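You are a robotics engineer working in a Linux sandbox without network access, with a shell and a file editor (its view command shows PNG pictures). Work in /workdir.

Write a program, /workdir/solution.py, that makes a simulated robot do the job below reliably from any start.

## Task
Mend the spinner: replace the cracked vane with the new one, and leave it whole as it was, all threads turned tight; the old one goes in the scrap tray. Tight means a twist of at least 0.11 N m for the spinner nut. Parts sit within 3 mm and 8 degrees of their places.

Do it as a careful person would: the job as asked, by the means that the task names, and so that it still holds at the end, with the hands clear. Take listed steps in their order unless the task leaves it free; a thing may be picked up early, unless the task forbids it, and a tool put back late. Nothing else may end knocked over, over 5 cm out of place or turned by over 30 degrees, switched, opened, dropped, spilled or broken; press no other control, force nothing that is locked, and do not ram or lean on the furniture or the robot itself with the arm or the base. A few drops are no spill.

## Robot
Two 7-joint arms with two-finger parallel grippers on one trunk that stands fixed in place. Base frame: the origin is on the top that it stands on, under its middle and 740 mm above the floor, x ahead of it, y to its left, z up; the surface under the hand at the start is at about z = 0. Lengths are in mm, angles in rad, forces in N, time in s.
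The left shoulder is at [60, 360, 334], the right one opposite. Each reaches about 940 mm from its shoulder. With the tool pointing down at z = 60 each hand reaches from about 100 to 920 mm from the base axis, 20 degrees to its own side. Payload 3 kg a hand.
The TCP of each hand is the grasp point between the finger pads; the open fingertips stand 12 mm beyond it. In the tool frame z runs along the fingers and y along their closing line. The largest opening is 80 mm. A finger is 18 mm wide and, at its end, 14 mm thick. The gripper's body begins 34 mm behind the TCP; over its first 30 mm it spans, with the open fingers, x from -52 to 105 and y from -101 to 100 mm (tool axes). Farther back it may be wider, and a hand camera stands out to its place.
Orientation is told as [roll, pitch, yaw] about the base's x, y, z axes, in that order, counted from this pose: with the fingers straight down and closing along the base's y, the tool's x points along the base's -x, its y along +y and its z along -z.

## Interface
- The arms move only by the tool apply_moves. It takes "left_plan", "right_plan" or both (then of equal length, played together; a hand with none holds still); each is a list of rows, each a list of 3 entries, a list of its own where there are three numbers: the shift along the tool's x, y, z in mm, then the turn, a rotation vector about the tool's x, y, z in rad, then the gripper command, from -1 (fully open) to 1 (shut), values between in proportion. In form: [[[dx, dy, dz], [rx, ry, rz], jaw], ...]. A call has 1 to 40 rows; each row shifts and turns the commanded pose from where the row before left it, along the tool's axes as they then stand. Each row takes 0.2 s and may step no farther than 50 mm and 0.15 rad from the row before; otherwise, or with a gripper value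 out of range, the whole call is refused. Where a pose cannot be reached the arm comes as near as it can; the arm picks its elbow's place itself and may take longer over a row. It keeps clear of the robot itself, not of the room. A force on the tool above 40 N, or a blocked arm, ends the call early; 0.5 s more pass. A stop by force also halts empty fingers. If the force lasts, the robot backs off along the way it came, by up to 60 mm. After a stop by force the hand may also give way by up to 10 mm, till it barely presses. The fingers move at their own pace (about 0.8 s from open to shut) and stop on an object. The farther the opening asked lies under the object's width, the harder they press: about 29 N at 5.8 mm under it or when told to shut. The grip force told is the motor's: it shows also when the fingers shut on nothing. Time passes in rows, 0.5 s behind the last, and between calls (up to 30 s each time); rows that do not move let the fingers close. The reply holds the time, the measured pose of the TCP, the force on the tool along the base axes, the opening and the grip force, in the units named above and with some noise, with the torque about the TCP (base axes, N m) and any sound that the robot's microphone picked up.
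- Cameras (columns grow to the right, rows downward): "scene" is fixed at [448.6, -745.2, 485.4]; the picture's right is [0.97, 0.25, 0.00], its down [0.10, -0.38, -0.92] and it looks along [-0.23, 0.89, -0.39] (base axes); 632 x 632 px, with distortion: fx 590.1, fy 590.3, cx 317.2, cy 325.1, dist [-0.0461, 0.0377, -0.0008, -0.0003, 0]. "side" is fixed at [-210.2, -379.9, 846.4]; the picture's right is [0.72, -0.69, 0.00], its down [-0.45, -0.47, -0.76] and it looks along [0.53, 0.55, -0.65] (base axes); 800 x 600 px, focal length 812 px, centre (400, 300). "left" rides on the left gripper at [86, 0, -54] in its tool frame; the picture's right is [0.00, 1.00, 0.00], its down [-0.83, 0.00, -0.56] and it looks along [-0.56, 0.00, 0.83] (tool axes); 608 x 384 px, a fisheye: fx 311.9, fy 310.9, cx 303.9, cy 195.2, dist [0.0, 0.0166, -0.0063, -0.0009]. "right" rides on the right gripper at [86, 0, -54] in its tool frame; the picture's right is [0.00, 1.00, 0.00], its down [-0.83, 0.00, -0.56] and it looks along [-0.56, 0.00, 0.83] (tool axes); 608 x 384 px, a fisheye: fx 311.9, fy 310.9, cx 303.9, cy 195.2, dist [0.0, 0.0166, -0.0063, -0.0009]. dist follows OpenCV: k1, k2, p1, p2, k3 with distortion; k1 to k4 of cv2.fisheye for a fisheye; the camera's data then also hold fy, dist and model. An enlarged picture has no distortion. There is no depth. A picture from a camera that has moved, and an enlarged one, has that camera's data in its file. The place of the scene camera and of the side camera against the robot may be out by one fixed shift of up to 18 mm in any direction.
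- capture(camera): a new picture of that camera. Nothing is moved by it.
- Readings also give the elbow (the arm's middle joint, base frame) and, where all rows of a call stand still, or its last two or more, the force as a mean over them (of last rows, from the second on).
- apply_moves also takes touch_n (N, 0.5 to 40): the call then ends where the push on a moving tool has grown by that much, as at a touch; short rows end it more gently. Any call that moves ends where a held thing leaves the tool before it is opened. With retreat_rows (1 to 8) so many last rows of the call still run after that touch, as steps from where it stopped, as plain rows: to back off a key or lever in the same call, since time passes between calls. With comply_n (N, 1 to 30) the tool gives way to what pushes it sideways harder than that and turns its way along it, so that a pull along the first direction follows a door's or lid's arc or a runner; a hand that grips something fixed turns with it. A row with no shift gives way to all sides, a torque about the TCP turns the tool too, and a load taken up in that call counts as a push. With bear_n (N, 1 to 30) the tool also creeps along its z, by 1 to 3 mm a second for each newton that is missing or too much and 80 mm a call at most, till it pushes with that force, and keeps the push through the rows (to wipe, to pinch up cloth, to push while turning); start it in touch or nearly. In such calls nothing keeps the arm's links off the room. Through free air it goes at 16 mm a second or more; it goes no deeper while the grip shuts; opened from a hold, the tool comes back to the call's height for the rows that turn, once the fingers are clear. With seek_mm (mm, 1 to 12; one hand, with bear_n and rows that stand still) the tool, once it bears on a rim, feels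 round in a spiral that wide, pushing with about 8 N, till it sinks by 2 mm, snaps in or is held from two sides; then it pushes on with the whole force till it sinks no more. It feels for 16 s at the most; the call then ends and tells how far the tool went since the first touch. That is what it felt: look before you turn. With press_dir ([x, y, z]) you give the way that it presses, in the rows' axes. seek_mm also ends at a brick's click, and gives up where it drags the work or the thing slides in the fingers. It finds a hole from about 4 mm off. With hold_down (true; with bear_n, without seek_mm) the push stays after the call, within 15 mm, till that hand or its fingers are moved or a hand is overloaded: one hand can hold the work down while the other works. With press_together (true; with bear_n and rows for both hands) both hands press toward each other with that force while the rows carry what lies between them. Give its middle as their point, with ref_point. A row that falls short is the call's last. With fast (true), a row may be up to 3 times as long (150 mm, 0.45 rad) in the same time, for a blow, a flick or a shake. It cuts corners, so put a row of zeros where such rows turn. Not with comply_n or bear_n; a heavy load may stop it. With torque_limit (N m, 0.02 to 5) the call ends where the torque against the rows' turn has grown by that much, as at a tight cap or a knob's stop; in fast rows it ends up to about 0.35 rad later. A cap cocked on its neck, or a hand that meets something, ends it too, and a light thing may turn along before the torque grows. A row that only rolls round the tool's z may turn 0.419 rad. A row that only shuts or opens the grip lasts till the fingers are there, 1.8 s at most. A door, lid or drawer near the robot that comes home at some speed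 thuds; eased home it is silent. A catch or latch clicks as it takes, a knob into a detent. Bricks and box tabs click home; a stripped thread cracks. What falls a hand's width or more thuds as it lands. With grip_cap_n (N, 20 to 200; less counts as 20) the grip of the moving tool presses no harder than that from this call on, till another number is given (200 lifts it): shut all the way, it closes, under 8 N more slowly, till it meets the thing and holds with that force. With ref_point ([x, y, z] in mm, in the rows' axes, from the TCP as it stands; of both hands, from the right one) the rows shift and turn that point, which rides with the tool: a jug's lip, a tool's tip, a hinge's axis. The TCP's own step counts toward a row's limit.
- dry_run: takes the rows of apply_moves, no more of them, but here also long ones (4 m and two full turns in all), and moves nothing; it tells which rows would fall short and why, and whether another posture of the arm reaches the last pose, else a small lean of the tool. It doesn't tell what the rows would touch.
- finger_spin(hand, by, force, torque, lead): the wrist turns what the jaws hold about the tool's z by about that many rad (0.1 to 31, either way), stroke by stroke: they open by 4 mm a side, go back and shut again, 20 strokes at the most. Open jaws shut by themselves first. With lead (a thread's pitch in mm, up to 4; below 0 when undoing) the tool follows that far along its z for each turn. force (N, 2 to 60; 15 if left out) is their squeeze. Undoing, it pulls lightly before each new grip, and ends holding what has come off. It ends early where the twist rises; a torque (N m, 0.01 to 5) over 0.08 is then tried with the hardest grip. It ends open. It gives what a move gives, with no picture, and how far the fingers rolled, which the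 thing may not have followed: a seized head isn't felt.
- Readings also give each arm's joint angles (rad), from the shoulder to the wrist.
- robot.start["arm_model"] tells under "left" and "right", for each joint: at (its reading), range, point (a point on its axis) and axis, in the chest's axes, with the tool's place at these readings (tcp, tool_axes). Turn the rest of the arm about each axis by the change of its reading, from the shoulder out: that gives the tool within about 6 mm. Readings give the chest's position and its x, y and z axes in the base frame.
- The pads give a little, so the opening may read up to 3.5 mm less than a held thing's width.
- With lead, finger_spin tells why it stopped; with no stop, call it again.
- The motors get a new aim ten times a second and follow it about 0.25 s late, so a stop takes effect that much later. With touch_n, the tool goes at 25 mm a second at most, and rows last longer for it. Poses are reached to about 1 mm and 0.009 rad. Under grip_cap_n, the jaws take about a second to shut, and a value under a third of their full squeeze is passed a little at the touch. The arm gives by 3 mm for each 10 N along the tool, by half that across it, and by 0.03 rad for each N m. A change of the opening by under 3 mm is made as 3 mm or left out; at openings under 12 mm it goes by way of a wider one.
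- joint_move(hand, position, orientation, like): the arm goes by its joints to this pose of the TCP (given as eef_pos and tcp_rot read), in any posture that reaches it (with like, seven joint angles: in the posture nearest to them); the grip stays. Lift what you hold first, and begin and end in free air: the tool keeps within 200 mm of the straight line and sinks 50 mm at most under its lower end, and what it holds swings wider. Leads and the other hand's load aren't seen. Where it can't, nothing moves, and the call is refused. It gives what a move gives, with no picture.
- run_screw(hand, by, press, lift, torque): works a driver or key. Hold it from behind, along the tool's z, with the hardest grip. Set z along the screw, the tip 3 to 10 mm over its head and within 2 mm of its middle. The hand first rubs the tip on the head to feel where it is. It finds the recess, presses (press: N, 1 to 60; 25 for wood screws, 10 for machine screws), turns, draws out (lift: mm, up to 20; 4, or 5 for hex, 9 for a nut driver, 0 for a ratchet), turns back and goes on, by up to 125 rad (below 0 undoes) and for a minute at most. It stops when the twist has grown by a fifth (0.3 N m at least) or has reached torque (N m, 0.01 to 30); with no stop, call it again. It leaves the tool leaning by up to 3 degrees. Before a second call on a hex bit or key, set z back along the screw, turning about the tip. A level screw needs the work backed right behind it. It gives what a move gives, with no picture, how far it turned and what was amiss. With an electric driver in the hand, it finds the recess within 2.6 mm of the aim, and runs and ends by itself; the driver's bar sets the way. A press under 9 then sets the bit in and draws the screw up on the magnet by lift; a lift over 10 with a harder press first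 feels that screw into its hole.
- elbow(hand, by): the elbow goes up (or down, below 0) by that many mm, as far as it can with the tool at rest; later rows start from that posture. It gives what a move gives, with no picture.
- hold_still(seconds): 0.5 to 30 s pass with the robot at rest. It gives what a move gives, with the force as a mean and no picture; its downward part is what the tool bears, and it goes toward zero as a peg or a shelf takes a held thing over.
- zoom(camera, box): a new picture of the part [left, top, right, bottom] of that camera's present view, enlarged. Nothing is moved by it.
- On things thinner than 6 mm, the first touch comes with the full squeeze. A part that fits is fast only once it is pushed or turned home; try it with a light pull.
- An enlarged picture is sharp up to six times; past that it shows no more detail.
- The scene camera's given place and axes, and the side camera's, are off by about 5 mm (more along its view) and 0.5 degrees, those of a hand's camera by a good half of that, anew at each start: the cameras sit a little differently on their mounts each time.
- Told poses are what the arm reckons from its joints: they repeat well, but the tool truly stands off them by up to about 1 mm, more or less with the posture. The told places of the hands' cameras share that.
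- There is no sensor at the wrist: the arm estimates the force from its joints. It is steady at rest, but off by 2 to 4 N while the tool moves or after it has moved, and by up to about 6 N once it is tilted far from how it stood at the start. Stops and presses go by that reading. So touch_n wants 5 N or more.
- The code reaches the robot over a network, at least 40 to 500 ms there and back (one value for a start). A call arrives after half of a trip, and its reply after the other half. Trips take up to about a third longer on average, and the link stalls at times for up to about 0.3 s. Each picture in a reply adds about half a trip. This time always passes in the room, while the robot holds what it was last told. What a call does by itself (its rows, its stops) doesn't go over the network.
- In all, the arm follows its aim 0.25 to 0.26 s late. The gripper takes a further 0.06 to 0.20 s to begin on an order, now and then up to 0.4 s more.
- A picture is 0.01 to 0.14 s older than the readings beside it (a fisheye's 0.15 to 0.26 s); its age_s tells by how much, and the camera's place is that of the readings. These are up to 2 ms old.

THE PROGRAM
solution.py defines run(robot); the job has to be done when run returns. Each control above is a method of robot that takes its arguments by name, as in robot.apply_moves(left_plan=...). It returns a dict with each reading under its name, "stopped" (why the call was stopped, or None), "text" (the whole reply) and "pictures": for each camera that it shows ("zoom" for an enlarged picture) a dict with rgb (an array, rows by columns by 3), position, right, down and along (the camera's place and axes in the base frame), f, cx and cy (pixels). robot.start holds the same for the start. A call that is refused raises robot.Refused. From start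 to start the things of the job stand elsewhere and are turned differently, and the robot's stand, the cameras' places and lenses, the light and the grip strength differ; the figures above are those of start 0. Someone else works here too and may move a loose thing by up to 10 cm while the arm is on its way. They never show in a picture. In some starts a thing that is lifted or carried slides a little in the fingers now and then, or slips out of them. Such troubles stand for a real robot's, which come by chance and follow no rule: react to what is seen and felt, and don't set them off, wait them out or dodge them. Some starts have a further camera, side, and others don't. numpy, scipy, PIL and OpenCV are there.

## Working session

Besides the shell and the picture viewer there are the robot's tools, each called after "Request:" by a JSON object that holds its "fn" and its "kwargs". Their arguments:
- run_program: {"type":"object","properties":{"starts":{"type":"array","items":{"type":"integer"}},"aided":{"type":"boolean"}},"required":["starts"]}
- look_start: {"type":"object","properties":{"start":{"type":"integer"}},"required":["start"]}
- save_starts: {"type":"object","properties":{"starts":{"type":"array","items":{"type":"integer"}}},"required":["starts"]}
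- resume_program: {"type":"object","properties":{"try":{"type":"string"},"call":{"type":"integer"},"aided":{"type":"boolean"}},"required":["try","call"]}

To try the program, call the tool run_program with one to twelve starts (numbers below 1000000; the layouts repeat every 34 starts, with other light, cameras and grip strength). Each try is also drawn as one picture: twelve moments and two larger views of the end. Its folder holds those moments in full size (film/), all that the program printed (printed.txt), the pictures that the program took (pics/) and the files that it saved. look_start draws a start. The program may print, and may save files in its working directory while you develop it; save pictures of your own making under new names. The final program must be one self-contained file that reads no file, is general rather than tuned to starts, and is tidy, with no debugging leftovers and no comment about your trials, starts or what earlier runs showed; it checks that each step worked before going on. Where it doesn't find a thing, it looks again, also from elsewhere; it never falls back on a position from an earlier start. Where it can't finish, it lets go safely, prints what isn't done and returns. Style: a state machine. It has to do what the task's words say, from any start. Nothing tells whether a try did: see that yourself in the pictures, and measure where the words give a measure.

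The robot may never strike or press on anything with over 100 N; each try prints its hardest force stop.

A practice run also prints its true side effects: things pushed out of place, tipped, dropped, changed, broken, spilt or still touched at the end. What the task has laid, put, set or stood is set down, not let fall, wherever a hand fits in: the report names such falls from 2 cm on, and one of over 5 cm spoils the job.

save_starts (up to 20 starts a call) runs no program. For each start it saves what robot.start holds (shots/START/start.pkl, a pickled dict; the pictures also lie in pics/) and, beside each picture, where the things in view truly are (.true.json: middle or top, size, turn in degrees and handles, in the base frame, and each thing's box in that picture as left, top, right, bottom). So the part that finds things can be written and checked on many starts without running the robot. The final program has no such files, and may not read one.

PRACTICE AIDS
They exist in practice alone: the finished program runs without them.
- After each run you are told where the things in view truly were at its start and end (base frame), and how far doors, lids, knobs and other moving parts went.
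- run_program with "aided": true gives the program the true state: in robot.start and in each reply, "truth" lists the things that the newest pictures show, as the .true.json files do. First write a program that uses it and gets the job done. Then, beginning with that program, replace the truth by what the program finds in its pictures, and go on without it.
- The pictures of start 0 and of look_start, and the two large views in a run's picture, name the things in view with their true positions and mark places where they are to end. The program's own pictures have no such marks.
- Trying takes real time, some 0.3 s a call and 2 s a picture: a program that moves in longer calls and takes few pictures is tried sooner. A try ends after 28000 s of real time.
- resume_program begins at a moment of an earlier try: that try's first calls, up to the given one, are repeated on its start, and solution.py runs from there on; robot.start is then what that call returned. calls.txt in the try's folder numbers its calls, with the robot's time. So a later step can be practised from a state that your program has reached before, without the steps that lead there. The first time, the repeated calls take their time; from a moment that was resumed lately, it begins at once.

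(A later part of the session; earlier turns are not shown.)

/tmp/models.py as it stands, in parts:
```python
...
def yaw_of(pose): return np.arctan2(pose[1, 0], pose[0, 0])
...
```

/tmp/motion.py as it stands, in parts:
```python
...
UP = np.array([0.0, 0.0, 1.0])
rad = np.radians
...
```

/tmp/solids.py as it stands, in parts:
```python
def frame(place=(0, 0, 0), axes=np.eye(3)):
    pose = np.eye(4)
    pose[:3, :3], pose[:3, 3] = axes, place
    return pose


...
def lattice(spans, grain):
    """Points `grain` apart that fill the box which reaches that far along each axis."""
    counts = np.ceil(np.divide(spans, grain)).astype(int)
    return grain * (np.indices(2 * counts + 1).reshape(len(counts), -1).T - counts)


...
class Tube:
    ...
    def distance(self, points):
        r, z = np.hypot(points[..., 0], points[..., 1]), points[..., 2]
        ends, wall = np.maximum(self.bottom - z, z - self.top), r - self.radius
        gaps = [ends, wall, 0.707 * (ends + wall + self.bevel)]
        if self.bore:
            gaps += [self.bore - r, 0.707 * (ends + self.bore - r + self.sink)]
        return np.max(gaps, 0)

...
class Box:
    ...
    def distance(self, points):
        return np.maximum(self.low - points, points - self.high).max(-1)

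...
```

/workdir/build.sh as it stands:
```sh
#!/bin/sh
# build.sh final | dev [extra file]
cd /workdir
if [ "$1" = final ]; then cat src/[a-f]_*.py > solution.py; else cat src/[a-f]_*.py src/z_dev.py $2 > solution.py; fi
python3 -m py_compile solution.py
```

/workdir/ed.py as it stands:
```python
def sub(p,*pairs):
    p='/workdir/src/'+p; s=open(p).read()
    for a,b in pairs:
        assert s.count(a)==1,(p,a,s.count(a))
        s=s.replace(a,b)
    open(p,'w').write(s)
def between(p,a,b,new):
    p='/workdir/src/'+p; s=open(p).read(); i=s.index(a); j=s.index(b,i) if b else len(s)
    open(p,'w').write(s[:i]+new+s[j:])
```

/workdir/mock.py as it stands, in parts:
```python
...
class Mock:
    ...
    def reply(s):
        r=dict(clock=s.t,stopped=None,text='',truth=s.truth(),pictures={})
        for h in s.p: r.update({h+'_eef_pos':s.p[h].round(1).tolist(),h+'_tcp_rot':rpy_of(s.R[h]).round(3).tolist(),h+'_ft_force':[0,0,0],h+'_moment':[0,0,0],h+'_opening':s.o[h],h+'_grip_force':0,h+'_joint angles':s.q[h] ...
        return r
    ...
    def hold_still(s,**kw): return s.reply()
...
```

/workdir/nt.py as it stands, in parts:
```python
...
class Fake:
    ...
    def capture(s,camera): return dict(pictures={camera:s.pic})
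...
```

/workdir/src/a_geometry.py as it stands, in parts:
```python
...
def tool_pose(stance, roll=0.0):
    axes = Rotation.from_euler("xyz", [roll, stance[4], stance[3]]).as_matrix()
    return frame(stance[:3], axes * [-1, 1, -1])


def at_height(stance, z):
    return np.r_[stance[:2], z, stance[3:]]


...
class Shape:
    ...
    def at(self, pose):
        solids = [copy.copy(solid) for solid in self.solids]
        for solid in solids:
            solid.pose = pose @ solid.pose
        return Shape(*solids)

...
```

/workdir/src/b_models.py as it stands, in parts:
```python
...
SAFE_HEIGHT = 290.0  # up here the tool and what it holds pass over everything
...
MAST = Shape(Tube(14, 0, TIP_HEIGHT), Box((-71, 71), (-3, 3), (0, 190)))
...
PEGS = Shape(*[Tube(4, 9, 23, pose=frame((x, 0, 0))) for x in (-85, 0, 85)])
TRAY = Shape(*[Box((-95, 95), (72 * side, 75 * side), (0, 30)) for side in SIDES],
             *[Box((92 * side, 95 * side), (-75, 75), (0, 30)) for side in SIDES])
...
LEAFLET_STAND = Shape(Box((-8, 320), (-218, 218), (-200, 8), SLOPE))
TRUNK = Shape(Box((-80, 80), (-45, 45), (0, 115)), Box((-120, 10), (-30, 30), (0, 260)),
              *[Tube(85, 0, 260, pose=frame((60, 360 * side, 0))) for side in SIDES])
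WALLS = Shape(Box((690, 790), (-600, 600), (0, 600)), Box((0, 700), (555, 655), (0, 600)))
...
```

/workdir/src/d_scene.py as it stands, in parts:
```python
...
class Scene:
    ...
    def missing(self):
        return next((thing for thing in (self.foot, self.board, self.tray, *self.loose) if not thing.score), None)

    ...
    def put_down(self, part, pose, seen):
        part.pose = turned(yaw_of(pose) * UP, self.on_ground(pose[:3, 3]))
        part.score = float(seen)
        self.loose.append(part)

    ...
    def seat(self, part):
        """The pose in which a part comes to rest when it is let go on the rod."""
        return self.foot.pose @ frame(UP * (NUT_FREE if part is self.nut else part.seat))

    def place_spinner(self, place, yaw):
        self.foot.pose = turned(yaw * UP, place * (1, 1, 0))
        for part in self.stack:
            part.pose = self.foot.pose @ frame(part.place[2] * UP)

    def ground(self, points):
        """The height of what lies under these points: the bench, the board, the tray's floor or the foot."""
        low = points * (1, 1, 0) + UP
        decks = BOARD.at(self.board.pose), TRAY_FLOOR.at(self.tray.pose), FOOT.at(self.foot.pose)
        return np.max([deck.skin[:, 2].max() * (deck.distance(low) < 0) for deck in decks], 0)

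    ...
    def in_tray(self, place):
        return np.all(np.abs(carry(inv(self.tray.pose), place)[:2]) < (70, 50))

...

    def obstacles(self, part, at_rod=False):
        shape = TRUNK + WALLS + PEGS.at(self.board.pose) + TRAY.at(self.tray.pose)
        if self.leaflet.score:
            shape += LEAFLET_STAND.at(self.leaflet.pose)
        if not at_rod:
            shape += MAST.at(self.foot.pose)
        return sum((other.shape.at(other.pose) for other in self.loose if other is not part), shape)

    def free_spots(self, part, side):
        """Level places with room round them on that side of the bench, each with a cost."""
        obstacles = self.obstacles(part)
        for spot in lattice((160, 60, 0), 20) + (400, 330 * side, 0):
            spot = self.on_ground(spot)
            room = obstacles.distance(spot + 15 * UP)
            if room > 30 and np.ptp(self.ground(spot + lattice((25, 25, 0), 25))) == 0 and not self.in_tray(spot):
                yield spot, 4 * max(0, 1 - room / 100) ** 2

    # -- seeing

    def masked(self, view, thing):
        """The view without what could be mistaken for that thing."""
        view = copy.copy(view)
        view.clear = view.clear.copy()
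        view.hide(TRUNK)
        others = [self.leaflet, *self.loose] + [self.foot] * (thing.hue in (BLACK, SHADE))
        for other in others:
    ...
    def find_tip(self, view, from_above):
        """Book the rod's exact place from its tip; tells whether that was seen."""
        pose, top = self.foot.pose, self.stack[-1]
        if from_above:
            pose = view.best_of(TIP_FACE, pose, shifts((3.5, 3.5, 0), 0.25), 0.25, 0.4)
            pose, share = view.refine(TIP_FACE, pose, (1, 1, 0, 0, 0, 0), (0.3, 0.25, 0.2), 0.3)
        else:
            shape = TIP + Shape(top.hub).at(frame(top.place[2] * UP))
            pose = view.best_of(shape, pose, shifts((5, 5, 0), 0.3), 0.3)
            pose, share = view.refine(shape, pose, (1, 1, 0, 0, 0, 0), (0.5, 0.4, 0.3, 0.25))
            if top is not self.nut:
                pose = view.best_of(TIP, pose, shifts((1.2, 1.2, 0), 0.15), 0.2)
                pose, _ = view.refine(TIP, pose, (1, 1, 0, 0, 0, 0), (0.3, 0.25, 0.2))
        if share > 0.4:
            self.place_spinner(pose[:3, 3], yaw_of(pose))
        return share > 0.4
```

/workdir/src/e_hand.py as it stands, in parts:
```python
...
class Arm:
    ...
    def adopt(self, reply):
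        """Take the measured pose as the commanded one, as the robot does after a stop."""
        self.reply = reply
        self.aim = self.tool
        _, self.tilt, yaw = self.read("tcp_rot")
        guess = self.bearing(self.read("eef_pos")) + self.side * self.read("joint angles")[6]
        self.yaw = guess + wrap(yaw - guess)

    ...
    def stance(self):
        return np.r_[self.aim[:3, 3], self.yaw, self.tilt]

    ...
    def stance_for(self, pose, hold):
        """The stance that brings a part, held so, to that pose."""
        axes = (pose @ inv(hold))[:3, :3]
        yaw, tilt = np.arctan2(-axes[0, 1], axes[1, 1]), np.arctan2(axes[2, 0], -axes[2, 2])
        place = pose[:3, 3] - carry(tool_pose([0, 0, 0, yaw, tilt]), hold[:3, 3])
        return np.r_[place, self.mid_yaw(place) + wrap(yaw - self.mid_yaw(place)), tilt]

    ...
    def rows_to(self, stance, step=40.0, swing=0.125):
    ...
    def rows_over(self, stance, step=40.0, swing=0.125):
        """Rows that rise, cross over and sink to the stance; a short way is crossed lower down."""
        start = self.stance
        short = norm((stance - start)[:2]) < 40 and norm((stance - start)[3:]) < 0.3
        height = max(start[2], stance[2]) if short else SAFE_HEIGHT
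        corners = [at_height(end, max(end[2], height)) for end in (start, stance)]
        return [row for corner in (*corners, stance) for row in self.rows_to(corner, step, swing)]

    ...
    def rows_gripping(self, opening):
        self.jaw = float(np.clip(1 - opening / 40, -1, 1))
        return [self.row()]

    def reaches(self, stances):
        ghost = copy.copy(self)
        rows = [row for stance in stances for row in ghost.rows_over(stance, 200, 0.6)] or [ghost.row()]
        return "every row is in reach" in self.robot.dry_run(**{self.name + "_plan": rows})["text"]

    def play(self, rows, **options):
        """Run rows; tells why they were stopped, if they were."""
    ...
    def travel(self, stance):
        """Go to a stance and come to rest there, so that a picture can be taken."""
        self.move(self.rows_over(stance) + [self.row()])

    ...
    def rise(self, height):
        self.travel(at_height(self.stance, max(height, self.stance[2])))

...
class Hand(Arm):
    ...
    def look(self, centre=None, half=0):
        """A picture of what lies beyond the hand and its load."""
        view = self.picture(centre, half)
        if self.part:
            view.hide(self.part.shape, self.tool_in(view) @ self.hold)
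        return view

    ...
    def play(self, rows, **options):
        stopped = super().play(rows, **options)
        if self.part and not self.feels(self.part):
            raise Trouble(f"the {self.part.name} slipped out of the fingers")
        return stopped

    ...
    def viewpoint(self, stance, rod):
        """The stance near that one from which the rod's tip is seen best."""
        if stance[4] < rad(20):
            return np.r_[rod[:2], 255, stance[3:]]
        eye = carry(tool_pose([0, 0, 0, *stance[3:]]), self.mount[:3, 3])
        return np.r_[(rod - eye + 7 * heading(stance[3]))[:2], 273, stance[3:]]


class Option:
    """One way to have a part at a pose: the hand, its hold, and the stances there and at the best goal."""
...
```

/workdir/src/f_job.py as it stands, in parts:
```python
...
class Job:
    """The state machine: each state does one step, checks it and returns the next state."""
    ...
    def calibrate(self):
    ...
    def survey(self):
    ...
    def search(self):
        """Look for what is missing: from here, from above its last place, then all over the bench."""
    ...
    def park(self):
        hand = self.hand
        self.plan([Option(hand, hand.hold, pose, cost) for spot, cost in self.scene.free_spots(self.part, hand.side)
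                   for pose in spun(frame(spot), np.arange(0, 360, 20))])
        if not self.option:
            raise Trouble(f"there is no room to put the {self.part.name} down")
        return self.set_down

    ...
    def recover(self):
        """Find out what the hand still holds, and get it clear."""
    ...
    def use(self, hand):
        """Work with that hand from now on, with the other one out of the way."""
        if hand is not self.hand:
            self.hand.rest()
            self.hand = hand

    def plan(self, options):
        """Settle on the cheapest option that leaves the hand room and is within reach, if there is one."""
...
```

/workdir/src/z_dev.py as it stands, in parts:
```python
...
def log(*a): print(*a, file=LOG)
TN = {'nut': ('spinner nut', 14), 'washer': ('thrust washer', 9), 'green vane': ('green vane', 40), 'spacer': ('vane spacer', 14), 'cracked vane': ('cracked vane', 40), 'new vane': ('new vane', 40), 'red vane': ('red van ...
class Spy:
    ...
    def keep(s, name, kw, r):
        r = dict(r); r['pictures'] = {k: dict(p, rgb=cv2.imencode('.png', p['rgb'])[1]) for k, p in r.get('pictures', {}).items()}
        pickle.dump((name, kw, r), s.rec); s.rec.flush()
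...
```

View /workdir/my/s1.png

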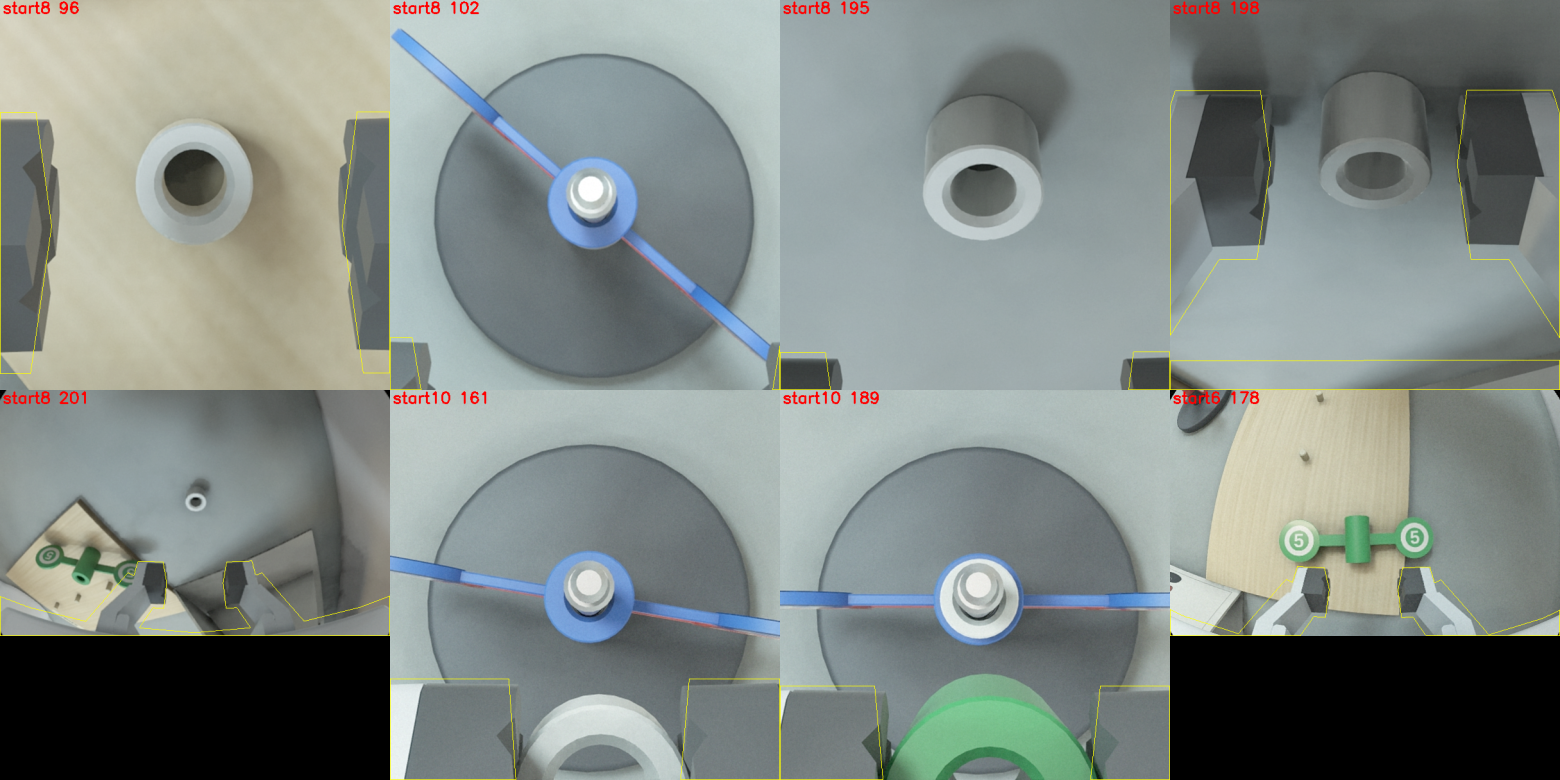

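```bash
cd /workdir && python3 - <<'E'
from ed import *
between('d_scene.py','    def free_spots(self','    # -- seeing','''    def free_spots(self, part):
        """Level places near the spinner with room round them, above all from tall things; each with a cost."""
        spots = lattice((175, 400, 0), 25) + (375, 25, 0)
        spots[:, 2] = self.ground(spots)
        level = np.ptp(self.ground(spots[:, None] + lattice((25, 25, 0), 25)), axis=1) == 0
        room, open_air = self.obstacles(part).distance(spots + 15 * UP), self.furniture().distance(spots + 15 * UP)
        costs = (6 * np.maximum(0, 1 - room / 100) ** 2 + 10 * np.maximum(0, 1 - open_air / 180) ** 2
                 + norm(spots - self.foot.place, axis=1) / 300)
        return [(spots[i], costs[i]) for i in np.argsort(costs) if level[i] and room[i] > 30 and not self.in_tray(spots[i])]

''')
between('d_scene.py','    def obstacles(self','    def free_spots','''    def furniture(self):
        return TRUNK + WALLS + (LEAFLET_STAND.at(self.leaflet.pose) if self.leaflet.score else NOTHING)

    def obstacles(self, part, at_rod=False):
        shape = self.furniture() + PEGS.at(self.board.pose) + TRAY.at(self.tray.pose)
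        if not at_rod:
            shape += MAST.at(self.foot.pose)
        return sum((other.shape.at(other.pose) for other in self.loose if other is not part), shape)

'''.replace("        return TRUNK + WALLS + (LEAFLET_STAND.at(self.leaflet.pose) if self.leaflet.score else NOTHING)","        return TRUNK + WALLS + LEAFLET_STAND.at(self.leaflet.pose) if self.leaflet.score else TRUNK + WALLS"))
sub('f_job.py',("for spot, cost in self.scene.free_spots(self.part, hand.side)","for spot, cost in self.scene.free_spots(self.part)[:100]"))
sub('d_scene.py',("""        if share > 0.4:
            self.place_spinner(pose[:3, 3], yaw_of(pose))
        return share > 0.4""","""        if share > 0.4 and norm(pose[:3, 3] - self.foot.place) < 3:
            self.place_spinner(pose[:3, 3], yaw_of(pose))
        return True"""))
E
cat > x2.py <<'E'


def EXPERIMENT(spy):
    rng = np.random.default_rng(int(abs(spy.start['right_eef_pos'][1]) * 10 + abs(spy.start['left_eef_pos'][0]) * 1000))
    j = Job(spy); sc = j.scene; j.calibrate(); j.survey()
    def mark(*a): spy.keep('mark', dict(tag=a), {}); spy.n += 1; log('MARK', spy.n, *a)
    while sc.missing(): j.search()
    for part in (sc.new, sc.nut, sc.washer, sc.green, sc.spacer, sc.cracked):
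        try:
            j.part = part; st = j.approach
            for _ in range(8):
                name = st.__name__; st = st()
                if name == 'lift': break
                if st.__name__ == 'choose':
                    while sc.missing() and sc.missing().looks < 5: j.search()
                    st = j.approach
            h = j.hand
            if not h.part: continue
            if part is sc.new: goal = h.viewpoint(h.stance_for(sc.seat(part), h.hold), sc.foot.place); goal[3] = h.yaw
            else: j.park(); goal = h.stance_for(frame(35 * UP) @ j.option.pose, h.hold)
            rows = h.rows_over(goal); k = int(rng.integers(0, len(rows) - 1)); h.part = None
            for r in rows[k:]: r[2] = 1 - (part.width + 8) / 40
            h.jaw = 1 - (part.width + 8) / 40
            h.play(rows[:k + 3]); h.adopt(h.reply); at = h.stance.copy(); spy.hold_still(seconds=3)
            key = TN[part.name][0]; spy.T.pop(key, None); h.rise(SAFE_HEIGHT)
            for y in (340, 40, -260) if h.side > 0 else (-260, 40):
                h.travel(np.array([380, y, 360, 0, rad(15)])); mark('tile', part.name); h.look()
                if key in spy.T and abs(spy.T[key]['centre'][1] - y) < 200: break
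            if key not in spy.T: spy.capture(camera='scene')
            if key not in spy.T: log('DROP', part.name, at.round().tolist(), 'LOST'); continue
            t = spy.T[key]; c = np.array(t['centre']); log('DROP', part.name, np.round(at[:3]).tolist(), t['centre'], t['yaw'], t['tilt'])
            sc.put_down(part, frame(c), True)
            if c[2] < -5 or c[2] > 60 or c[0] < 0: continue
            mark('far', part.name); h.look(c, part.zoom + 10)
            for tilt in (rng.choice([0, -15]), rng.choice([25, 45])):
                opts = [Option(hh, inv(tool_pose([0, 0, c[2] + 25, yaw, rad(tilt)])), frame(c * (1, 1, 0)), rng.uniform(0, 1)) for hh in j.hands for yaw in rad(np.arange(0, 360, 20))]
                j.plan(opts)
                if j.option:
                    s = j.option.stances[0]; j.hand.travel(at_height(s, c[2] + 60)); mark('hover', part.name); j.hand.look(c, part.zoom); h = j.hand
        except (Trouble, spy.Refused) as e:
            log('skip', part.name, e)
            try: j.recover()
            except Exception: pass
    h = j.right; j.use(h); h.part = None; h.play(h.rows_gripping(25))
    spots = [s for s, c in sc.free_spots(None) if s[1] < -280 and 300 < s[0] < 500]
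    spot = np.array([470., -350, 0]) if not spots else spots[0]
    for tilt in rng.permutation([-35, -30, -25, -20, 45, 50, 55, 60, 65, 70, 80])[:4]:
        try:
            s = np.array([*spot[:2], 90, 0. if tilt < 0 else -0.1, rad(tilt)]); s[0] -= 0 if tilt < 0 else 50
            if not h.reaches([s]): log('TILT', tilt, 'unreachable'); continue
            h.travel(s); stop = None
            while not stop and h.stance[2] > 0:
                z = h.stance[2]; stop = h.play(h.rows_to(at_height(h.stance, z - (30 if z > 70 else 3)), 10), touch_n=6)
            log('TILT', tilt, round(float(z), 1), np.round(h.stance[:3]).tolist(), stop, h.reply['text'][-200:].replace('\n', '|') if 'leant' in h.reply['text'] else ''); h.rise(90)
        except (Trouble, spy.Refused) as e: log('TILT', tilt, e)
E
./build.sh dev x2.py
```

```text
(no output)
```

Request:
{"fn": "run_program", "kwargs": {"starts": [12,13,14,15,16,17,18,19,20,21,22,23], "aided": true}}

```text
start 12: the program ran to its end; ended at 279 s after 147 calls; force stops 0; side effects: none; picture: runs/015_start12/film.png
truly, at the start (base frame, mm): spinner foot middle [126.0, 30.0, 108.0], turned -86.0 degrees; red vane middle [126.0, 30.0, 62.0], turned -86.0 degrees; vane spacer middle [126.0, 30.0, 89.0], turned -86.0 degrees; new vane middle [313.0, 315.0, 29.0], turned -88.0 degrees; vane spacer middle [126.0, 30.0, 143.0], turned -86.0 degrees; green vane middle [126.0, 30.0, 170.0], turned -86.0 degrees; thrust washer middle [126.0, 30.0, 194.0], turned -86.0 degrees; spinner nut middle [126.0, 30.0, 208.0], turned -86.0 degrees; cracked vane middle [126.0, 30.0, 116.0], turned -86.0 degrees; scrap top [315.0, -165.0, 4.0], turned -103.0 degrees; spinner leaflet middle [570.0, 59.0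, 133.0], turned -88.0 degrees
truly, at the end (base frame, mm): spinner foot middle [126.0, 29.0, 108.0], turned -83.0 degrees; red vane middle [126.0, 29.0, 62.0], turned -83.0 degrees; vane spacer middle [126.0, 29.0, 89.0], turned -83.0 degrees; new vane middle [313.0, 315.0, 29.0], turned -87.0 degrees; vane spacer middle [126.0, 29.0, 143.0], turned -83.0 degrees; green vane middle [126.0, 28.0, 170.0], turned -89.0 degrees; thrust washer middle [125.0, 28.0, 194.0], turned -88.0 degrees; spinner nut middle [198.0, 54.0, 7.0], turned -56.0 degrees; cracked vane middle [126.0, 29.0, 116.0], turned -83.0 degrees; scrap top [315.0, -165.0, 4.0], turned -103.0 degrees; scrap tray middle [315.0, -165.0, 15.0], turned -103.0 degrees; red t-shirt middle [390.0, -661.0, 2.0], its own corners (two of the hem, then the upper outer ends) [[208.0, -921.0, 2.0], [572.0, -921.0, 3.0], [664.0, -534.0, 3.0], [116.0, -534.0, 3.0]], the middle of its top edge [390.0, -437.0, 2.0], 100% lying open; vane board middle [313.0, 315.0, 12.0], turned -88.0 degrees

start 13: the program ran to its end; ended at 334 s after 180 calls; force stops 0; side effects: none; picture: runs/015_start13/film.png
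truly, at the start (base frame, mm): spinner foot middle [221.0, 78.0, 108.0], turned -89.0 degrees; red vane middle [221.0, 78.0, 62.0], turned -89.0 degrees; vane spacer middle [221.0, 78.0, 89.0], turned -89.0 degrees; new vane middle [315.0, 310.0, 29.0], turned -89.0 degrees; vane spacer middle [221.0, 78.0, 143.0], turned -89.0 degrees; green vane middle [221.0, 78.0, 170.0], turned -89.0 degrees; thrust washer middle [221.0, 78.0, 194.0], turned -89.0 degrees; spinner nut middle [221.0, 78.0, 208.0], turned -89.0 degrees; cracked vane middle [221.0, 78.0, 116.0], turned -89.0 degrees; scrap top [342.0, -164.0, 4.0], turned -91.0 degrees; spinner leaflet middle [565.0, 48.0, 133.0], turned -89.0 degrees; vane board middle [314.0, 310.0, 12.0], turned -89.0 degrees
truly, at the end (base frame, mm): spinner foot middle [220.0, 76.0, 108.0], turned -89.0 degrees; red vane middle [220.0, 76.0, 62.0], turned -89.0 degrees; vane spacer middle [220.0, 76.0, 89.0], turned -89.0 degrees; new vane middle [315.0, 311.0, 29.0], turned -81.0 degrees; vane spacer middle [326.0, 76.0, 7.0], turned -79.0 degrees; green vane middle [315.0, 169.0, 10.0], turned -77.0 degrees; thrust washer middle [329.0, -411.0, 14.0], turned 80.0 degrees; spinner nut middle [384.0, -420.0, 7.0], turned 38.0 degrees; cracked vane middle [319.0, -225.0, 23.0], turned -59.0 degrees; scrap top [343.0, -164.0, 4.0], turned -91.0 degrees; scrap tray middle [343.0, -164.0, 15.0], turned -91.0 degrees; red t-shirt middle [390.0, -661.0, 2.0], its own corners (two of the hem, then the upper outer ends) [[208.0, -921.0, 2.0], [572.0, -921.0, 3.0], [665.0, -534.0, 3.0], [115.0, -534.0, 3.0]], the middle of its top edge [390.0, -437.0, 2.0], 100% lying open; vane board middle [314.0, 311.0, 12.0], turned -89.0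 degrees

start 14: the program ran to its end; ended at 455 s after 227 calls; force stops 0; side effects: sp spacer1 on the floor; sp cracked was dropped, not set down; picture: runs/015_start14/film.png
truly, at the start (base frame, mm): spinner foot middle [254.0, 28.0, 108.0], turned -115.0 degrees; red vane middle [254.0, 28.0, 62.0], turned -115.0 degrees; vane spacer middle [254.0, 28.0, 89.0], turned -115.0 degrees; new vane middle [342.0, 345.0, 29.0], turned -98.0 degrees; vane spacer middle [254.0, 28.0, 143.0], turned -115.0 degrees; green vane middle [254.0, 28.0, 170.0], turned -115.0 degrees; thrust washer middle [254.0, 28.0, 194.0], turned -115.0 degrees; spinner nut middle [254.0, 28.0, 208.0], turned -115.0 degrees; cracked vane middle [254.0, 28.0, 116.0], turned -115.0 degrees; scrap top [307.0, -190.0, 4.0], turned -86.0 degrees; spinner leaflet middle [549.0, 48.0, 133.0], turned -98.0 degrees
truly, at the end (base frame, mm): spinner foot middle [254.0, 27.0, 108.0], turned -114.0 degrees; red vane middle [253.0, 27.0, 62.0], turned -111.0 degrees; vane spacer middle [253.0, 27.0, 89.0], turned -111.0 degrees; new vane middle [327.0, 274.0, 29.0], turned -98.0 degrees; vane spacer middle [-558.0, 10.0, -733.0], turned -59.0 degrees; green vane middle [398.0, 44.0, 10.0], turned -78.0 degrees; thrust washer middle [493.0, -357.0, 5.0], turned 164.0 degrees; spinner nut middle [226.0, 175.0, 7.0], turned -54.0 degrees; cracked vane middle [354.0, -1.0, 10.0], turned 88.0 degrees; scrap top [307.0, -189.0, 4.0], turned -86.0 degrees; scrap tray middle [307.0, -189.0, 15.0], turned -86.0 degrees; red t-shirt middle [390.0, -661.0, 2.0], its own corners (two of the hem, then the upper outer ends) [[208.0, -921.0, 2.0], [573.0, -920.0, 3.0], [665.0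, -534.0, 3.0], [116.0, -534.0, 3.0]], the middle of its top edge [390.0, -437.0, 2.0], 100% lying open; vane board middle [342.0, 345.0, 12.0], turned -98.0 degrees

start 15: the program ran to its end; ended at 419 s after 229 calls; force stops 1, the hardest at 40 N; side effects: sp cracked was dropped, not set down; picture: runs/015_start15/film.png
truly, at the start (base frame, mm): spinner foot middle [345.0, 107.0, 108.0], turned -53.0 degrees; red vane middle [345.0, 107.0, 62.0], turned -53.0 degrees; vane spacer middle [345.0, 107.0, 89.0], turned -53.0 degrees; new vane middle [306.0, 338.0, 29.0], turned -88.0 degrees; vane spacer middle [345.0, 107.0, 143.0], turned -53.0 degrees; green vane middle [345.0, 107.0, 170.0], turned -53.0 degrees; thrust washer middle [345.0, 107.0, 194.0], turned -53.0 degrees; spinner nut middle [345.0, 107.0, 208.0], turned -53.0 degrees; cracked vane middle [345.0, 107.0, 116.0], turned -53.0 degrees; scrap top [342.0, -209.0, 4.0], turned -87.0 degrees; spinner leaflet middle [561.0, 80.0, 133.0], turned -88.0 degrees; scrap tray middle [342.0, -209.0, 15.0], turned -87.0 degrees; vane board middle [306.0, 339.0, 12.0], turned -88.0 degrees
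truly, at the end (base frame, mm): spinner foot middle [345.0, 108.0, 108.0], turned -51.0 degrees; red vane middle [345.0, 108.0, 62.0], turned -51.0 degrees; vane spacer middle [345.0, 108.0, 89.0], turned -51.0 degrees; new vane middle [322.0, 360.0, 19.0], turned -84.0 degrees; vane spacer middle [425.0, 425.0, 16.0], turned -28.0 degrees; green vane middle [294.0, 43.0, 11.0], turned -66.0 degrees; thrust washer middle [438.0, -57.0, 5.0], turned 144.0 degrees; spinner nut middle [238.0, 43.0, 7.0], turned -40.0 degrees; cracked vane middle [426.0, -376.0, 20.0], turned -119.0 degrees; scrap top [342.0, -209.0, 4.0], turned -87.0 degrees; scrap tray middle [342.0, -209.0, 15.0], turned -87.0 degrees; red t-shirt middle [390.0, -661.0, 2.0], its own corners (two of the hem, then the upper outer ends) [[208.0, -921.0, 2.0], [572.0, -921.0, 3.0], [665.0, -534.0, 3.0], [115.0, -534.0, 3.0]], the middle of its top edge [390.0, -437.0, 2.0], 100% lying open; vane board middle [306.0, 339.0, 12.0], turned -88.0 degrees; spinner leaflet middle [561.0, 80.0, 133.0], turned -88.0 degrees

start 16: the program ran to its end; ended at 423 s after 228 calls; force stops 0; side effects: sp cracked was dropped, not set down; picture: runs/015_start16/film.png
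truly, at the start (base frame, mm): spinner foot middle [242.0, 113.0, 108.0], turned -84.0 degrees; red vane middle [242.0, 113.0, 62.0], turned -84.0 degrees; vane spacer middle [242.0, 113.0, 89.0], turned -84.0 degrees; new vane middle [314.0, 311.0, 29.0], turned -87.0 degrees; vane spacer middle [242.0, 113.0, 143.0], turned -84.0 degrees; green vane middle [242.0, 113.0, 170.0], turned -84.0 degrees; thrust washer middle [242.0, 113.0, 194.0], turned -84.0 degrees; spinner nut middle [242.0, 113.0, 208.0], turned -84.0 degrees; cracked vane middle [242.0, 113.0, 116.0], turned -84.0 degrees; scrap top [323.0, -211.0, 4.0], turned -75.0 degrees; spinner leaflet middle [572.0, 57.0, 133.0], turned -87.0 degrees
truly, at the end (base frame, mm): spinner foot middle [242.0, 113.0, 108.0], turned -84.0 degrees; red vane middle [242.0, 113.0, 62.0], turned -84.0 degrees; vane spacer middle [242.0, 113.0, 89.0], turned -84.0 degrees; new vane middle [318.0, 144.0, 10.0], turned -73.0 degrees; vane spacer middle [345.0, 303.0, 16.0], turned -36.0 degrees; green vane middle [293.0, 207.0, 32.0], turned -69.0 degrees; thrust washer middle [438.0, -187.0, 5.0], turned -150.0 degrees; spinner nut middle [300.0, -26.0, 7.0], turned -29.0 degrees; cracked vane middle [397.0, -356.0, 10.0], turned -4.0 degrees; scrap top [317.0, -209.0, 4.0], turned -77.0 degrees; scrap tray middle [317.0, -209.0, 15.0], turned -77.0 degrees; spinner leaflet middle [572.0, 57.0, 133.0], turned -87.0 degrees; red t-shirt middle [390.0, -661.0, 2.0], its own corners (two of the hem, then the upper outer ends) [[208.0, -921.0, 2.0], [572.0, -921.0, 3.0], [664.0, -534.0, 3.0], [116.0, -534.0, 3.0]], the middle of its top edge [390.0, -437.0, 2.0], 100% lying open; vane board middle [313.0, 311.0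, 12.0], turned -87.0 degrees

start 17: the program ran to its end; ended at 471 s after 222 calls; force stops 0; side effects: sp cracked was dropped, not set down; picture: runs/015_start17/film.png
truly, at the start (base frame, mm): spinner foot middle [353.0, 11.0, 108.0], turned -48.0 degrees; red vane middle [353.0, 11.0, 62.0], turned -48.0 degrees; vane spacer middle [353.0, 11.0, 89.0], turned -48.0 degrees; new vane middle [309.0, 268.0, 29.0], turned -87.0 degrees; vane spacer middle [353.0, 11.0, 143.0], turned -48.0 degrees; green vane middle [353.0, 11.0, 170.0], turned -48.0 degrees; thrust washer middle [353.0, 11.0, 194.0], turned -48.0 degrees; spinner nut middle [353.0, 11.0, 208.0], turned -48.0 degrees; cracked vane middle [353.0, 11.0, 116.0], turned -48.0 degrees; scrap top [306.0, -220.0, 4.0], turned -95.0 degrees; spinner leaflet middle [567.0, 13.0, 133.0], turned -88.0 degrees; scrap tray middle [306.0, -220.0, 15.0], turned -95.0 degrees
truly, at the end (base frame, mm): spinner foot middle [353.0, 11.0, 108.0], turned -48.0 degrees; red vane middle [353.0, 11.0, 62.0], turned -48.0 degrees; vane spacer middle [353.0, 11.0, 89.0], turned -48.0 degrees; new vane middle [366.0, 282.0, 19.0], turned -107.0 degrees; vane spacer middle [358.0, 89.0, 7.0], turned -44.0 degrees; green vane middle [260.0, -227.0, 24.0], turned -167.0 degrees; thrust washer middle [236.0, -2.0, 5.0], turned -93.0 degrees; spinner nut middle [250.0, 127.0, 7.0], turned 18.0 degrees; cracked vane middle [452.0, -298.0, 20.0], turned -104.0 degrees; scrap top [306.0, -220.0, 4.0], turned -95.0 degrees; scrap tray middle [306.0, -220.0, 15.0], turned -95.0 degrees; red t-shirt middle [390.0, -711.0, 2.0], its own corners (two of the hem, then the upper outer ends)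 [[208.0, -971.0, 2.0], [572.0, -971.0, 3.0], [664.0, -584.0, 3.0], [116.0, -584.0, 3.0]], the middle of its top edge [390.0, -487.0, 2.0], 100% lying open; spinner leaflet middle [567.0, 13.0, 133.0], turned -88.0 degrees; vane board middle [309.0, 268.0, 12.0], turned -87.0 degrees

start 18: the program ran to its end; ended at 425 s after 205 calls; force stops 0; side effects: sp cracked was dropped, not set down; picture: runs/015_start18/film.png
truly, at the start (base frame, mm): spinner foot middle [202.0, 34.0, 108.0], turned -51.0 degrees; red vane middle [202.0, 34.0, 62.0], turned -51.0 degrees; vane spacer middle [202.0, 34.0, 89.0], turned -51.0 degrees; new vane middle [299.0, 332.0, 29.0], turned -90.0 degrees; vane spacer middle [202.0, 34.0, 143.0], turned -51.0 degrees; green vane middle [202.0, 34.0, 170.0], turned -51.0 degrees; thrust washer middle [202.0, 34.0, 194.0], turned -51.0 degrees; spinner nut middle [202.0, 34.0, 208.0], turned -51.0 degrees; cracked vane middle [202.0, 34.0, 116.0], turned -51.0 degrees; scrap top [322.0, -193.0, 4.0], turned -97.0 degrees; spinner leaflet middle [545.0, 66.0, 133.0], turned -90.0 degrees; scrap tray middle [322.0, -193.0, 15.0], turned -97.0 degrees
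truly, at the end (base frame, mm): spinner foot middle [202.0, 33.0, 108.0], turned -51.0 degrees; red vane middle [202.0, 34.0, 62.0], turned -51.0 degrees; vane spacer middle [202.0, 34.0, 89.0], turned -51.0 degrees; new vane middle [299.0, 332.0, 29.0], turned -91.0 degrees; vane spacer middle [308.0, 51.0, 7.0], turned -19.0 degrees; green vane middle [161.0, -144.0, 10.0], turned -14.0 degrees; thrust washer middle [254.0, 196.0, 5.0], turned -104.0 degrees; spinner nut middle [231.0, 97.0, 10.0], turned 19.0 degrees; cracked vane middle [297.0, -172.0, 14.0], turned -82.0 degrees; scrap top [322.0, -193.0, 4.0], turned -97.0 degrees; scrap tray middle [322.0, -193.0, 15.0], turned -97.0 degrees; red t-shirt middle [390.0, -661.0, 2.0], its own corners (two of the hem, then the upper outer ends) [[208.0, -921.0, 2.0], [572.0, -921.0, 3.0], [664.0, -534.0, 3.0], [116.0, -534.0, 3.0]], the middle of its top edge [390.0, -437.0, 2.0], 100% lying open; vane board middle [299.0, 332.0, 12.0], turned -90.0 degrees

start 19: the program ran to its end; ended at 356 s after 208 calls; force stops 0; side effects: sp cracked was dropped, not set down; picture: runs/015_start19/film.png
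truly, at the start (base frame, mm): spinner foot middle [310.0, -6.0, 108.0], turned -83.0 degrees; red vane middle [310.0, -6.0, 62.0], turned -83.0 degrees; vane spacer middle [310.0, -6.0, 89.0], turned -83.0 degrees; new vane middle [315.0, 278.0, 29.0], turned -89.0 degrees; vane spacer middle [310.0, -6.0, 143.0], turned -83.0 degrees; green vane middle [310.0, -6.0, 170.0], turned -83.0 degrees; thrust washer middle [310.0, -6.0, 194.0], turned -83.0 degrees; spinner nut middle [310.0, -6.0, 208.0], turned -83.0 degrees; cracked vane middle [310.0, -6.0, 116.0], turned -83.0 degrees; scrap top [347.0, -235.0, 4.0], turned -94.0 degrees; spinner leaflet middle [563.0, 14.0, 133.0], turned -90.0 degrees; vane board middle [315.0, 278.0, 12.0], turned -90.0 degrees; scrap tray middle [347.0, -235.0, 15.0], turned -94.0 degrees
truly, at the end (base frame, mm): spinner foot middle [311.0, -6.0, 108.0], turned -81.0 degrees; red vane middle [310.0, -6.0, 62.0], turned -81.0 degrees; vane spacer middle [310.0, -6.0, 89.0], turned -81.0 degrees; new vane middle [447.0, 194.0, 19.0], turned -92.0 degrees; vane spacer middle [196.0, 102.0, 47.0], turned -14.0 degrees; green vane middle [467.0, -316.0, 20.0], turned -146.0 degrees; thrust washer middle [241.0, -38.0, 13.0], turned 42.0 degrees; spinner nut middle [656.0, 309.0, 7.0], turned -122.0 degrees; cracked vane middle [198.0, 102.0, 20.0], turned -18.0 degrees; scrap top [347.0, -236.0, 4.0], turned -94.0 degrees; scrap tray middle [347.0, -236.0, 15.0], turned -94.0 degrees; red t-shirt middle [390.0, -711.0, 2.0], its own corners (two of the hem, then the upper outer ends) [[208.0, -971.0, 2.0], [572.0, -971.0, 3.0], [664.0, -584.0, 3.0], [116.0, -584.0, 3.0]], the middle of its top edge [390.0, -487.0, 2.0],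 100% lying open; vane board middle [315.0, 278.0, 12.0], turned -90.0 degrees

start 20: the program ran to its end; ended at 338 s after 211 calls; force stops 0; side effects: sp cracked was dropped, not set down; picture: runs/015_start20/film.png
truly, at the start (base frame, mm): spinner foot middle [329.0, 115.0, 108.0], turned -53.0 degrees; red vane middle [329.0, 115.0, 62.0], turned -53.0 degrees; vane spacer middle [329.0, 115.0, 89.0], turned -53.0 degrees; new vane middle [341.0, 396.0, 29.0], turned -97.0 degrees; vane spacer middle [329.0, 115.0, 143.0], turned -53.0 degrees; green vane middle [329.0, 115.0, 170.0], turned -53.0 degrees; thrust washer middle [329.0, 115.0, 194.0], turned -53.0 degrees; spinner nut middle [329.0, 115.0, 208.0], turned -53.0 degrees; cracked vane middle [329.0, 115.0, 116.0], turned -53.0 degrees; scrap top [314.0, -170.0, 4.0], turned -76.0 degrees; vane board middle [341.0, 396.0, 12.0], turned -97.0 degrees; spinner leaflet middle [552.0, 101.0, 133.0], turned -97.0 degrees
truly, at the end (base frame, mm): spinner foot middle [328.0, 114.0, 108.0], turned -53.0 degrees; red vane middle [328.0, 113.0, 62.0], turned -53.0 degrees; vane spacer middle [328.0, 113.0, 89.0], turned -53.0 degrees; new vane middle [342.0, 396.0, 29.0], turned -102.0 degrees; vane spacer middle [367.0, -160.0, 51.0], turned -86.0 degrees; green vane middle [225.0, 26.0, 20.0], turned -99.0 degrees; thrust washer middle [394.0, -403.0, 6.0], turned -156.0 degrees; spinner nut middle [392.0, -404.0, 18.0], turned -176.0 degrees; cracked vane middle [371.0, -156.0, 24.0], turned -75.0 degrees; scrap top [314.0, -170.0, 4.0], turned -76.0 degrees; scrap tray middle [314.0, -170.0, 15.0], turned -76.0 degrees; red t-shirt middle [390.0, -611.0,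 2.0], its own corners (two of the hem, then the upper outer ends) [[208.0, -871.0, 2.0], [572.0, -871.0, 3.0], [664.0, -484.0, 3.0], [116.0, -484.0, 2.0]], the middle of its top edge [391.0, -389.0, 1.0], 100% lying open; vane board middle [341.0, 396.0, 12.0], turned -97.0 degrees

start 21: the program ran to its end; ended at 372 s after 204 calls; force stops 0; side effects: none; picture: runs/015_start21/film.png
truly, at the start (base frame, mm): spinner foot middle [184.0, 100.0, 108.0], turned -55.0 degrees; red vane middle [184.0, 100.0, 62.0], turned -55.0 degrees; vane spacer middle [184.0, 100.0, 89.0], turned -55.0 degrees; new vane middle [331.0, 354.0, 29.0], turned -94.0 degrees; vane spacer middle [184.0, 100.0, 143.0], turned -55.0 degrees; green vane middle [184.0, 100.0, 170.0], turned -55.0 degrees; thrust washer middle [184.0, 100.0, 194.0], turned -55.0 degrees; spinner nut middle [184.0, 100.0, 208.0], turned -55.0 degrees; cracked vane middle [184.0, 100.0, 116.0], turned -55.0 degrees; scrap top [329.0, -182.0, 4.0], turned -80.0 degrees; spinner leaflet middle [556.0, 70.0, 133.0], turned -95.0 degrees; vane board middle [331.0, 354.0, 12.0], turned -94.0 degrees
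truly, at the end (base frame, mm): spinner foot middle [184.0, 100.0, 108.0], turned -54.0 degrees; red vane middle [184.0, 100.0, 62.0], turned -54.0 degrees; vane spacer middle [184.0, 100.0, 89.0], turned -54.0 degrees; new vane middle [279.0, 236.0, 10.0], turned -96.0 degrees; vane spacer middle [180.0, 244.0, 9.0], turned -97.0 degrees; green vane middle [321.0, -45.0, 18.0], turned -36.0 degrees; thrust washer middle [313.0, -9.0, 5.0], turned -59.0 degrees; spinner nut middle [294.0, 135.0, 7.0], turned 33.0 degrees; cracked vane middle [184.0, 100.0, 116.0], turned -54.0 degrees; scrap top [329.0, -183.0, 4.0], turned -80.0 degrees; scrap tray middle [329.0, -183.0, 15.0], turned -80.0 degrees; red t-shirt middle [390.0, -661.0, 2.0], its own corners (two of the hem, then the upper outer ends) [[208.0, -921.0, 2.0], [573.0, -920.0, 3.0], [665.0, -534.0, 3.0], [116.0, -534.0, 3.0]], the middle of its top edge [390.0, -437.0, 2.0], 100% lying open; vane board middle [331.0, 354.0, 12.0], turned -94.0 degrees

start 22: the program ran to its end; ended at 358 s after 188 calls; force stops 0; side effects: sp cracked was dropped, not set down; picture: runs/015_start22/film.png
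truly, at the start (base frame, mm): spinner foot middle [206.0, 109.0, 108.0], turned -118.0 degrees; red vane middle [206.0, 109.0, 62.0], turned -118.0 degrees; vane spacer middle [206.0, 109.0, 89.0], turned -118.0 degrees; new vane middle [336.0, 344.0, 29.0], turned -95.0 degrees; vane spacer middle [206.0, 109.0, 143.0], turned -118.0 degrees; green vane middle [206.0, 109.0, 170.0], turned -118.0 degrees; thrust washer middle [206.0, 109.0, 194.0], turned -118.0 degrees; spinner nut middle [206.0, 109.0, 208.0], turned -118.0 degrees; cracked vane middle [206.0, 109.0, 116.0], turned -118.0 degrees; scrap top [290.0, -165.0, 4.0], turned -99.0 degrees; spinner leaflet middle [555.0, 57.0, 133.0], turned -96.0 degrees; vane board middle [335.0, 345.0, 12.0], turned -95.0 degrees
truly, at the end (base frame, mm): spinner foot middle [206.0, 109.0, 108.0], turned -117.0 degrees; red vane middle [206.0, 109.0, 62.0], turned -117.0 degrees; vane spacer middle [206.0, 109.0, 89.0], turned -117.0 degrees; new vane middle [336.0, 344.0, 29.0], turned -95.0 degrees; vane spacer middle [461.0, 484.0, 9.0], turned -25.0 degrees; green vane middle [269.0, 156.0, 17.0], turned -63.0 degrees; thrust washer middle [298.0, 102.0, 5.0], turned -80.0 degrees; spinner nut middle [274.0, 25.0, 7.0], turned -69.0 degrees; cracked vane middle [288.0, -177.0, 24.0], turned 176.0 degrees; scrap top [291.0, -165.0, 4.0], turned -99.0 degrees; scrap tray middle [291.0, -165.0, 15.0], turned -99.0 degrees; red t-shirt middle [390.0, -661.0, 2.0], its own corners (two of the hem, then the upper outer ends) [[208.0, -921.0, 2.0], [573.0, -920.0, 3.0], [665.0, -534.0, 3.0], [116.0, -534.0, 3.0]], the middle of its top edge [390.0, -437.0, 2.0], 100% lying open; vane board middle [335.0, 345.0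, 12.0], turned -95.0 degrees

start 23: the program ran to its end; ended at 443 s after 205 calls; force stops 0; side effects: sp cracked was dropped, not set down; picture: runs/015_start23/film.png
truly, at the start (base frame, mm): spinner foot middle [185.0, 23.0, 108.0], turned -116.0 degrees; red vane middle [185.0, 23.0, 62.0], turned -116.0 degrees; vane spacer middle [185.0, 23.0, 89.0], turned -116.0 degrees; new vane middle [306.0, 352.0, 29.0], turned -87.0 degrees; vane spacer middle [185.0, 23.0, 143.0], turned -116.0 degrees; green vane middle [185.0, 23.0, 170.0], turned -116.0 degrees; thrust washer middle [185.0, 23.0, 194.0], turned -116.0 degrees; spinner nut middle [185.0, 23.0, 208.0], turned -116.0 degrees; cracked vane middle [185.0, 23.0, 116.0], turned -116.0 degrees; scrap top [349.0, -216.0, 4.0], turned -101.0 degrees; spinner leaflet middle [563.0, 97.0, 133.0], turned -88.0 degrees
truly, at the end (base frame, mm): spinner foot middle [186.0, 24.0, 108.0], turned -114.0 degrees; red vane middle [186.0, 24.0, 62.0], turned -115.0 degrees; vane spacer middle [186.0, 24.0, 89.0], turned -115.0 degrees; new vane middle [281.0, 221.0, 10.0], turned 58.0 degrees; vane spacer middle [238.0, 105.0, 7.0], turned -167.0 degrees; green vane middle [340.0, 73.0, 11.0], turned -99.0 degrees; thrust washer middle [281.0, -7.0, 5.0], turned -163.0 degrees; spinner nut middle [309.0, 23.0, 7.0], turned -42.0 degrees; cracked vane middle [306.0, -238.0, 20.0], turned -125.0 degrees; scrap top [349.0, -216.0, 4.0], turned -101.0 degrees; scrap tray middle [349.0, -216.0, 15.0], turned -101.0 degrees; red t-shirt middle [390.0, -661.0, 2.0], its own corners (two of the hem, then the upper outer ends) [[208.0, -921.0, 2.0], [572.0, -921.0, 3.0], [664.0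, -534.0, 3.0], [116.0, -534.0, 3.0]], the middle of its top edge [390.0, -437.0, 2.0], 100% lying open; vane board middle [306.0, 352.0, 12.0], turned -87.0 degrees
```

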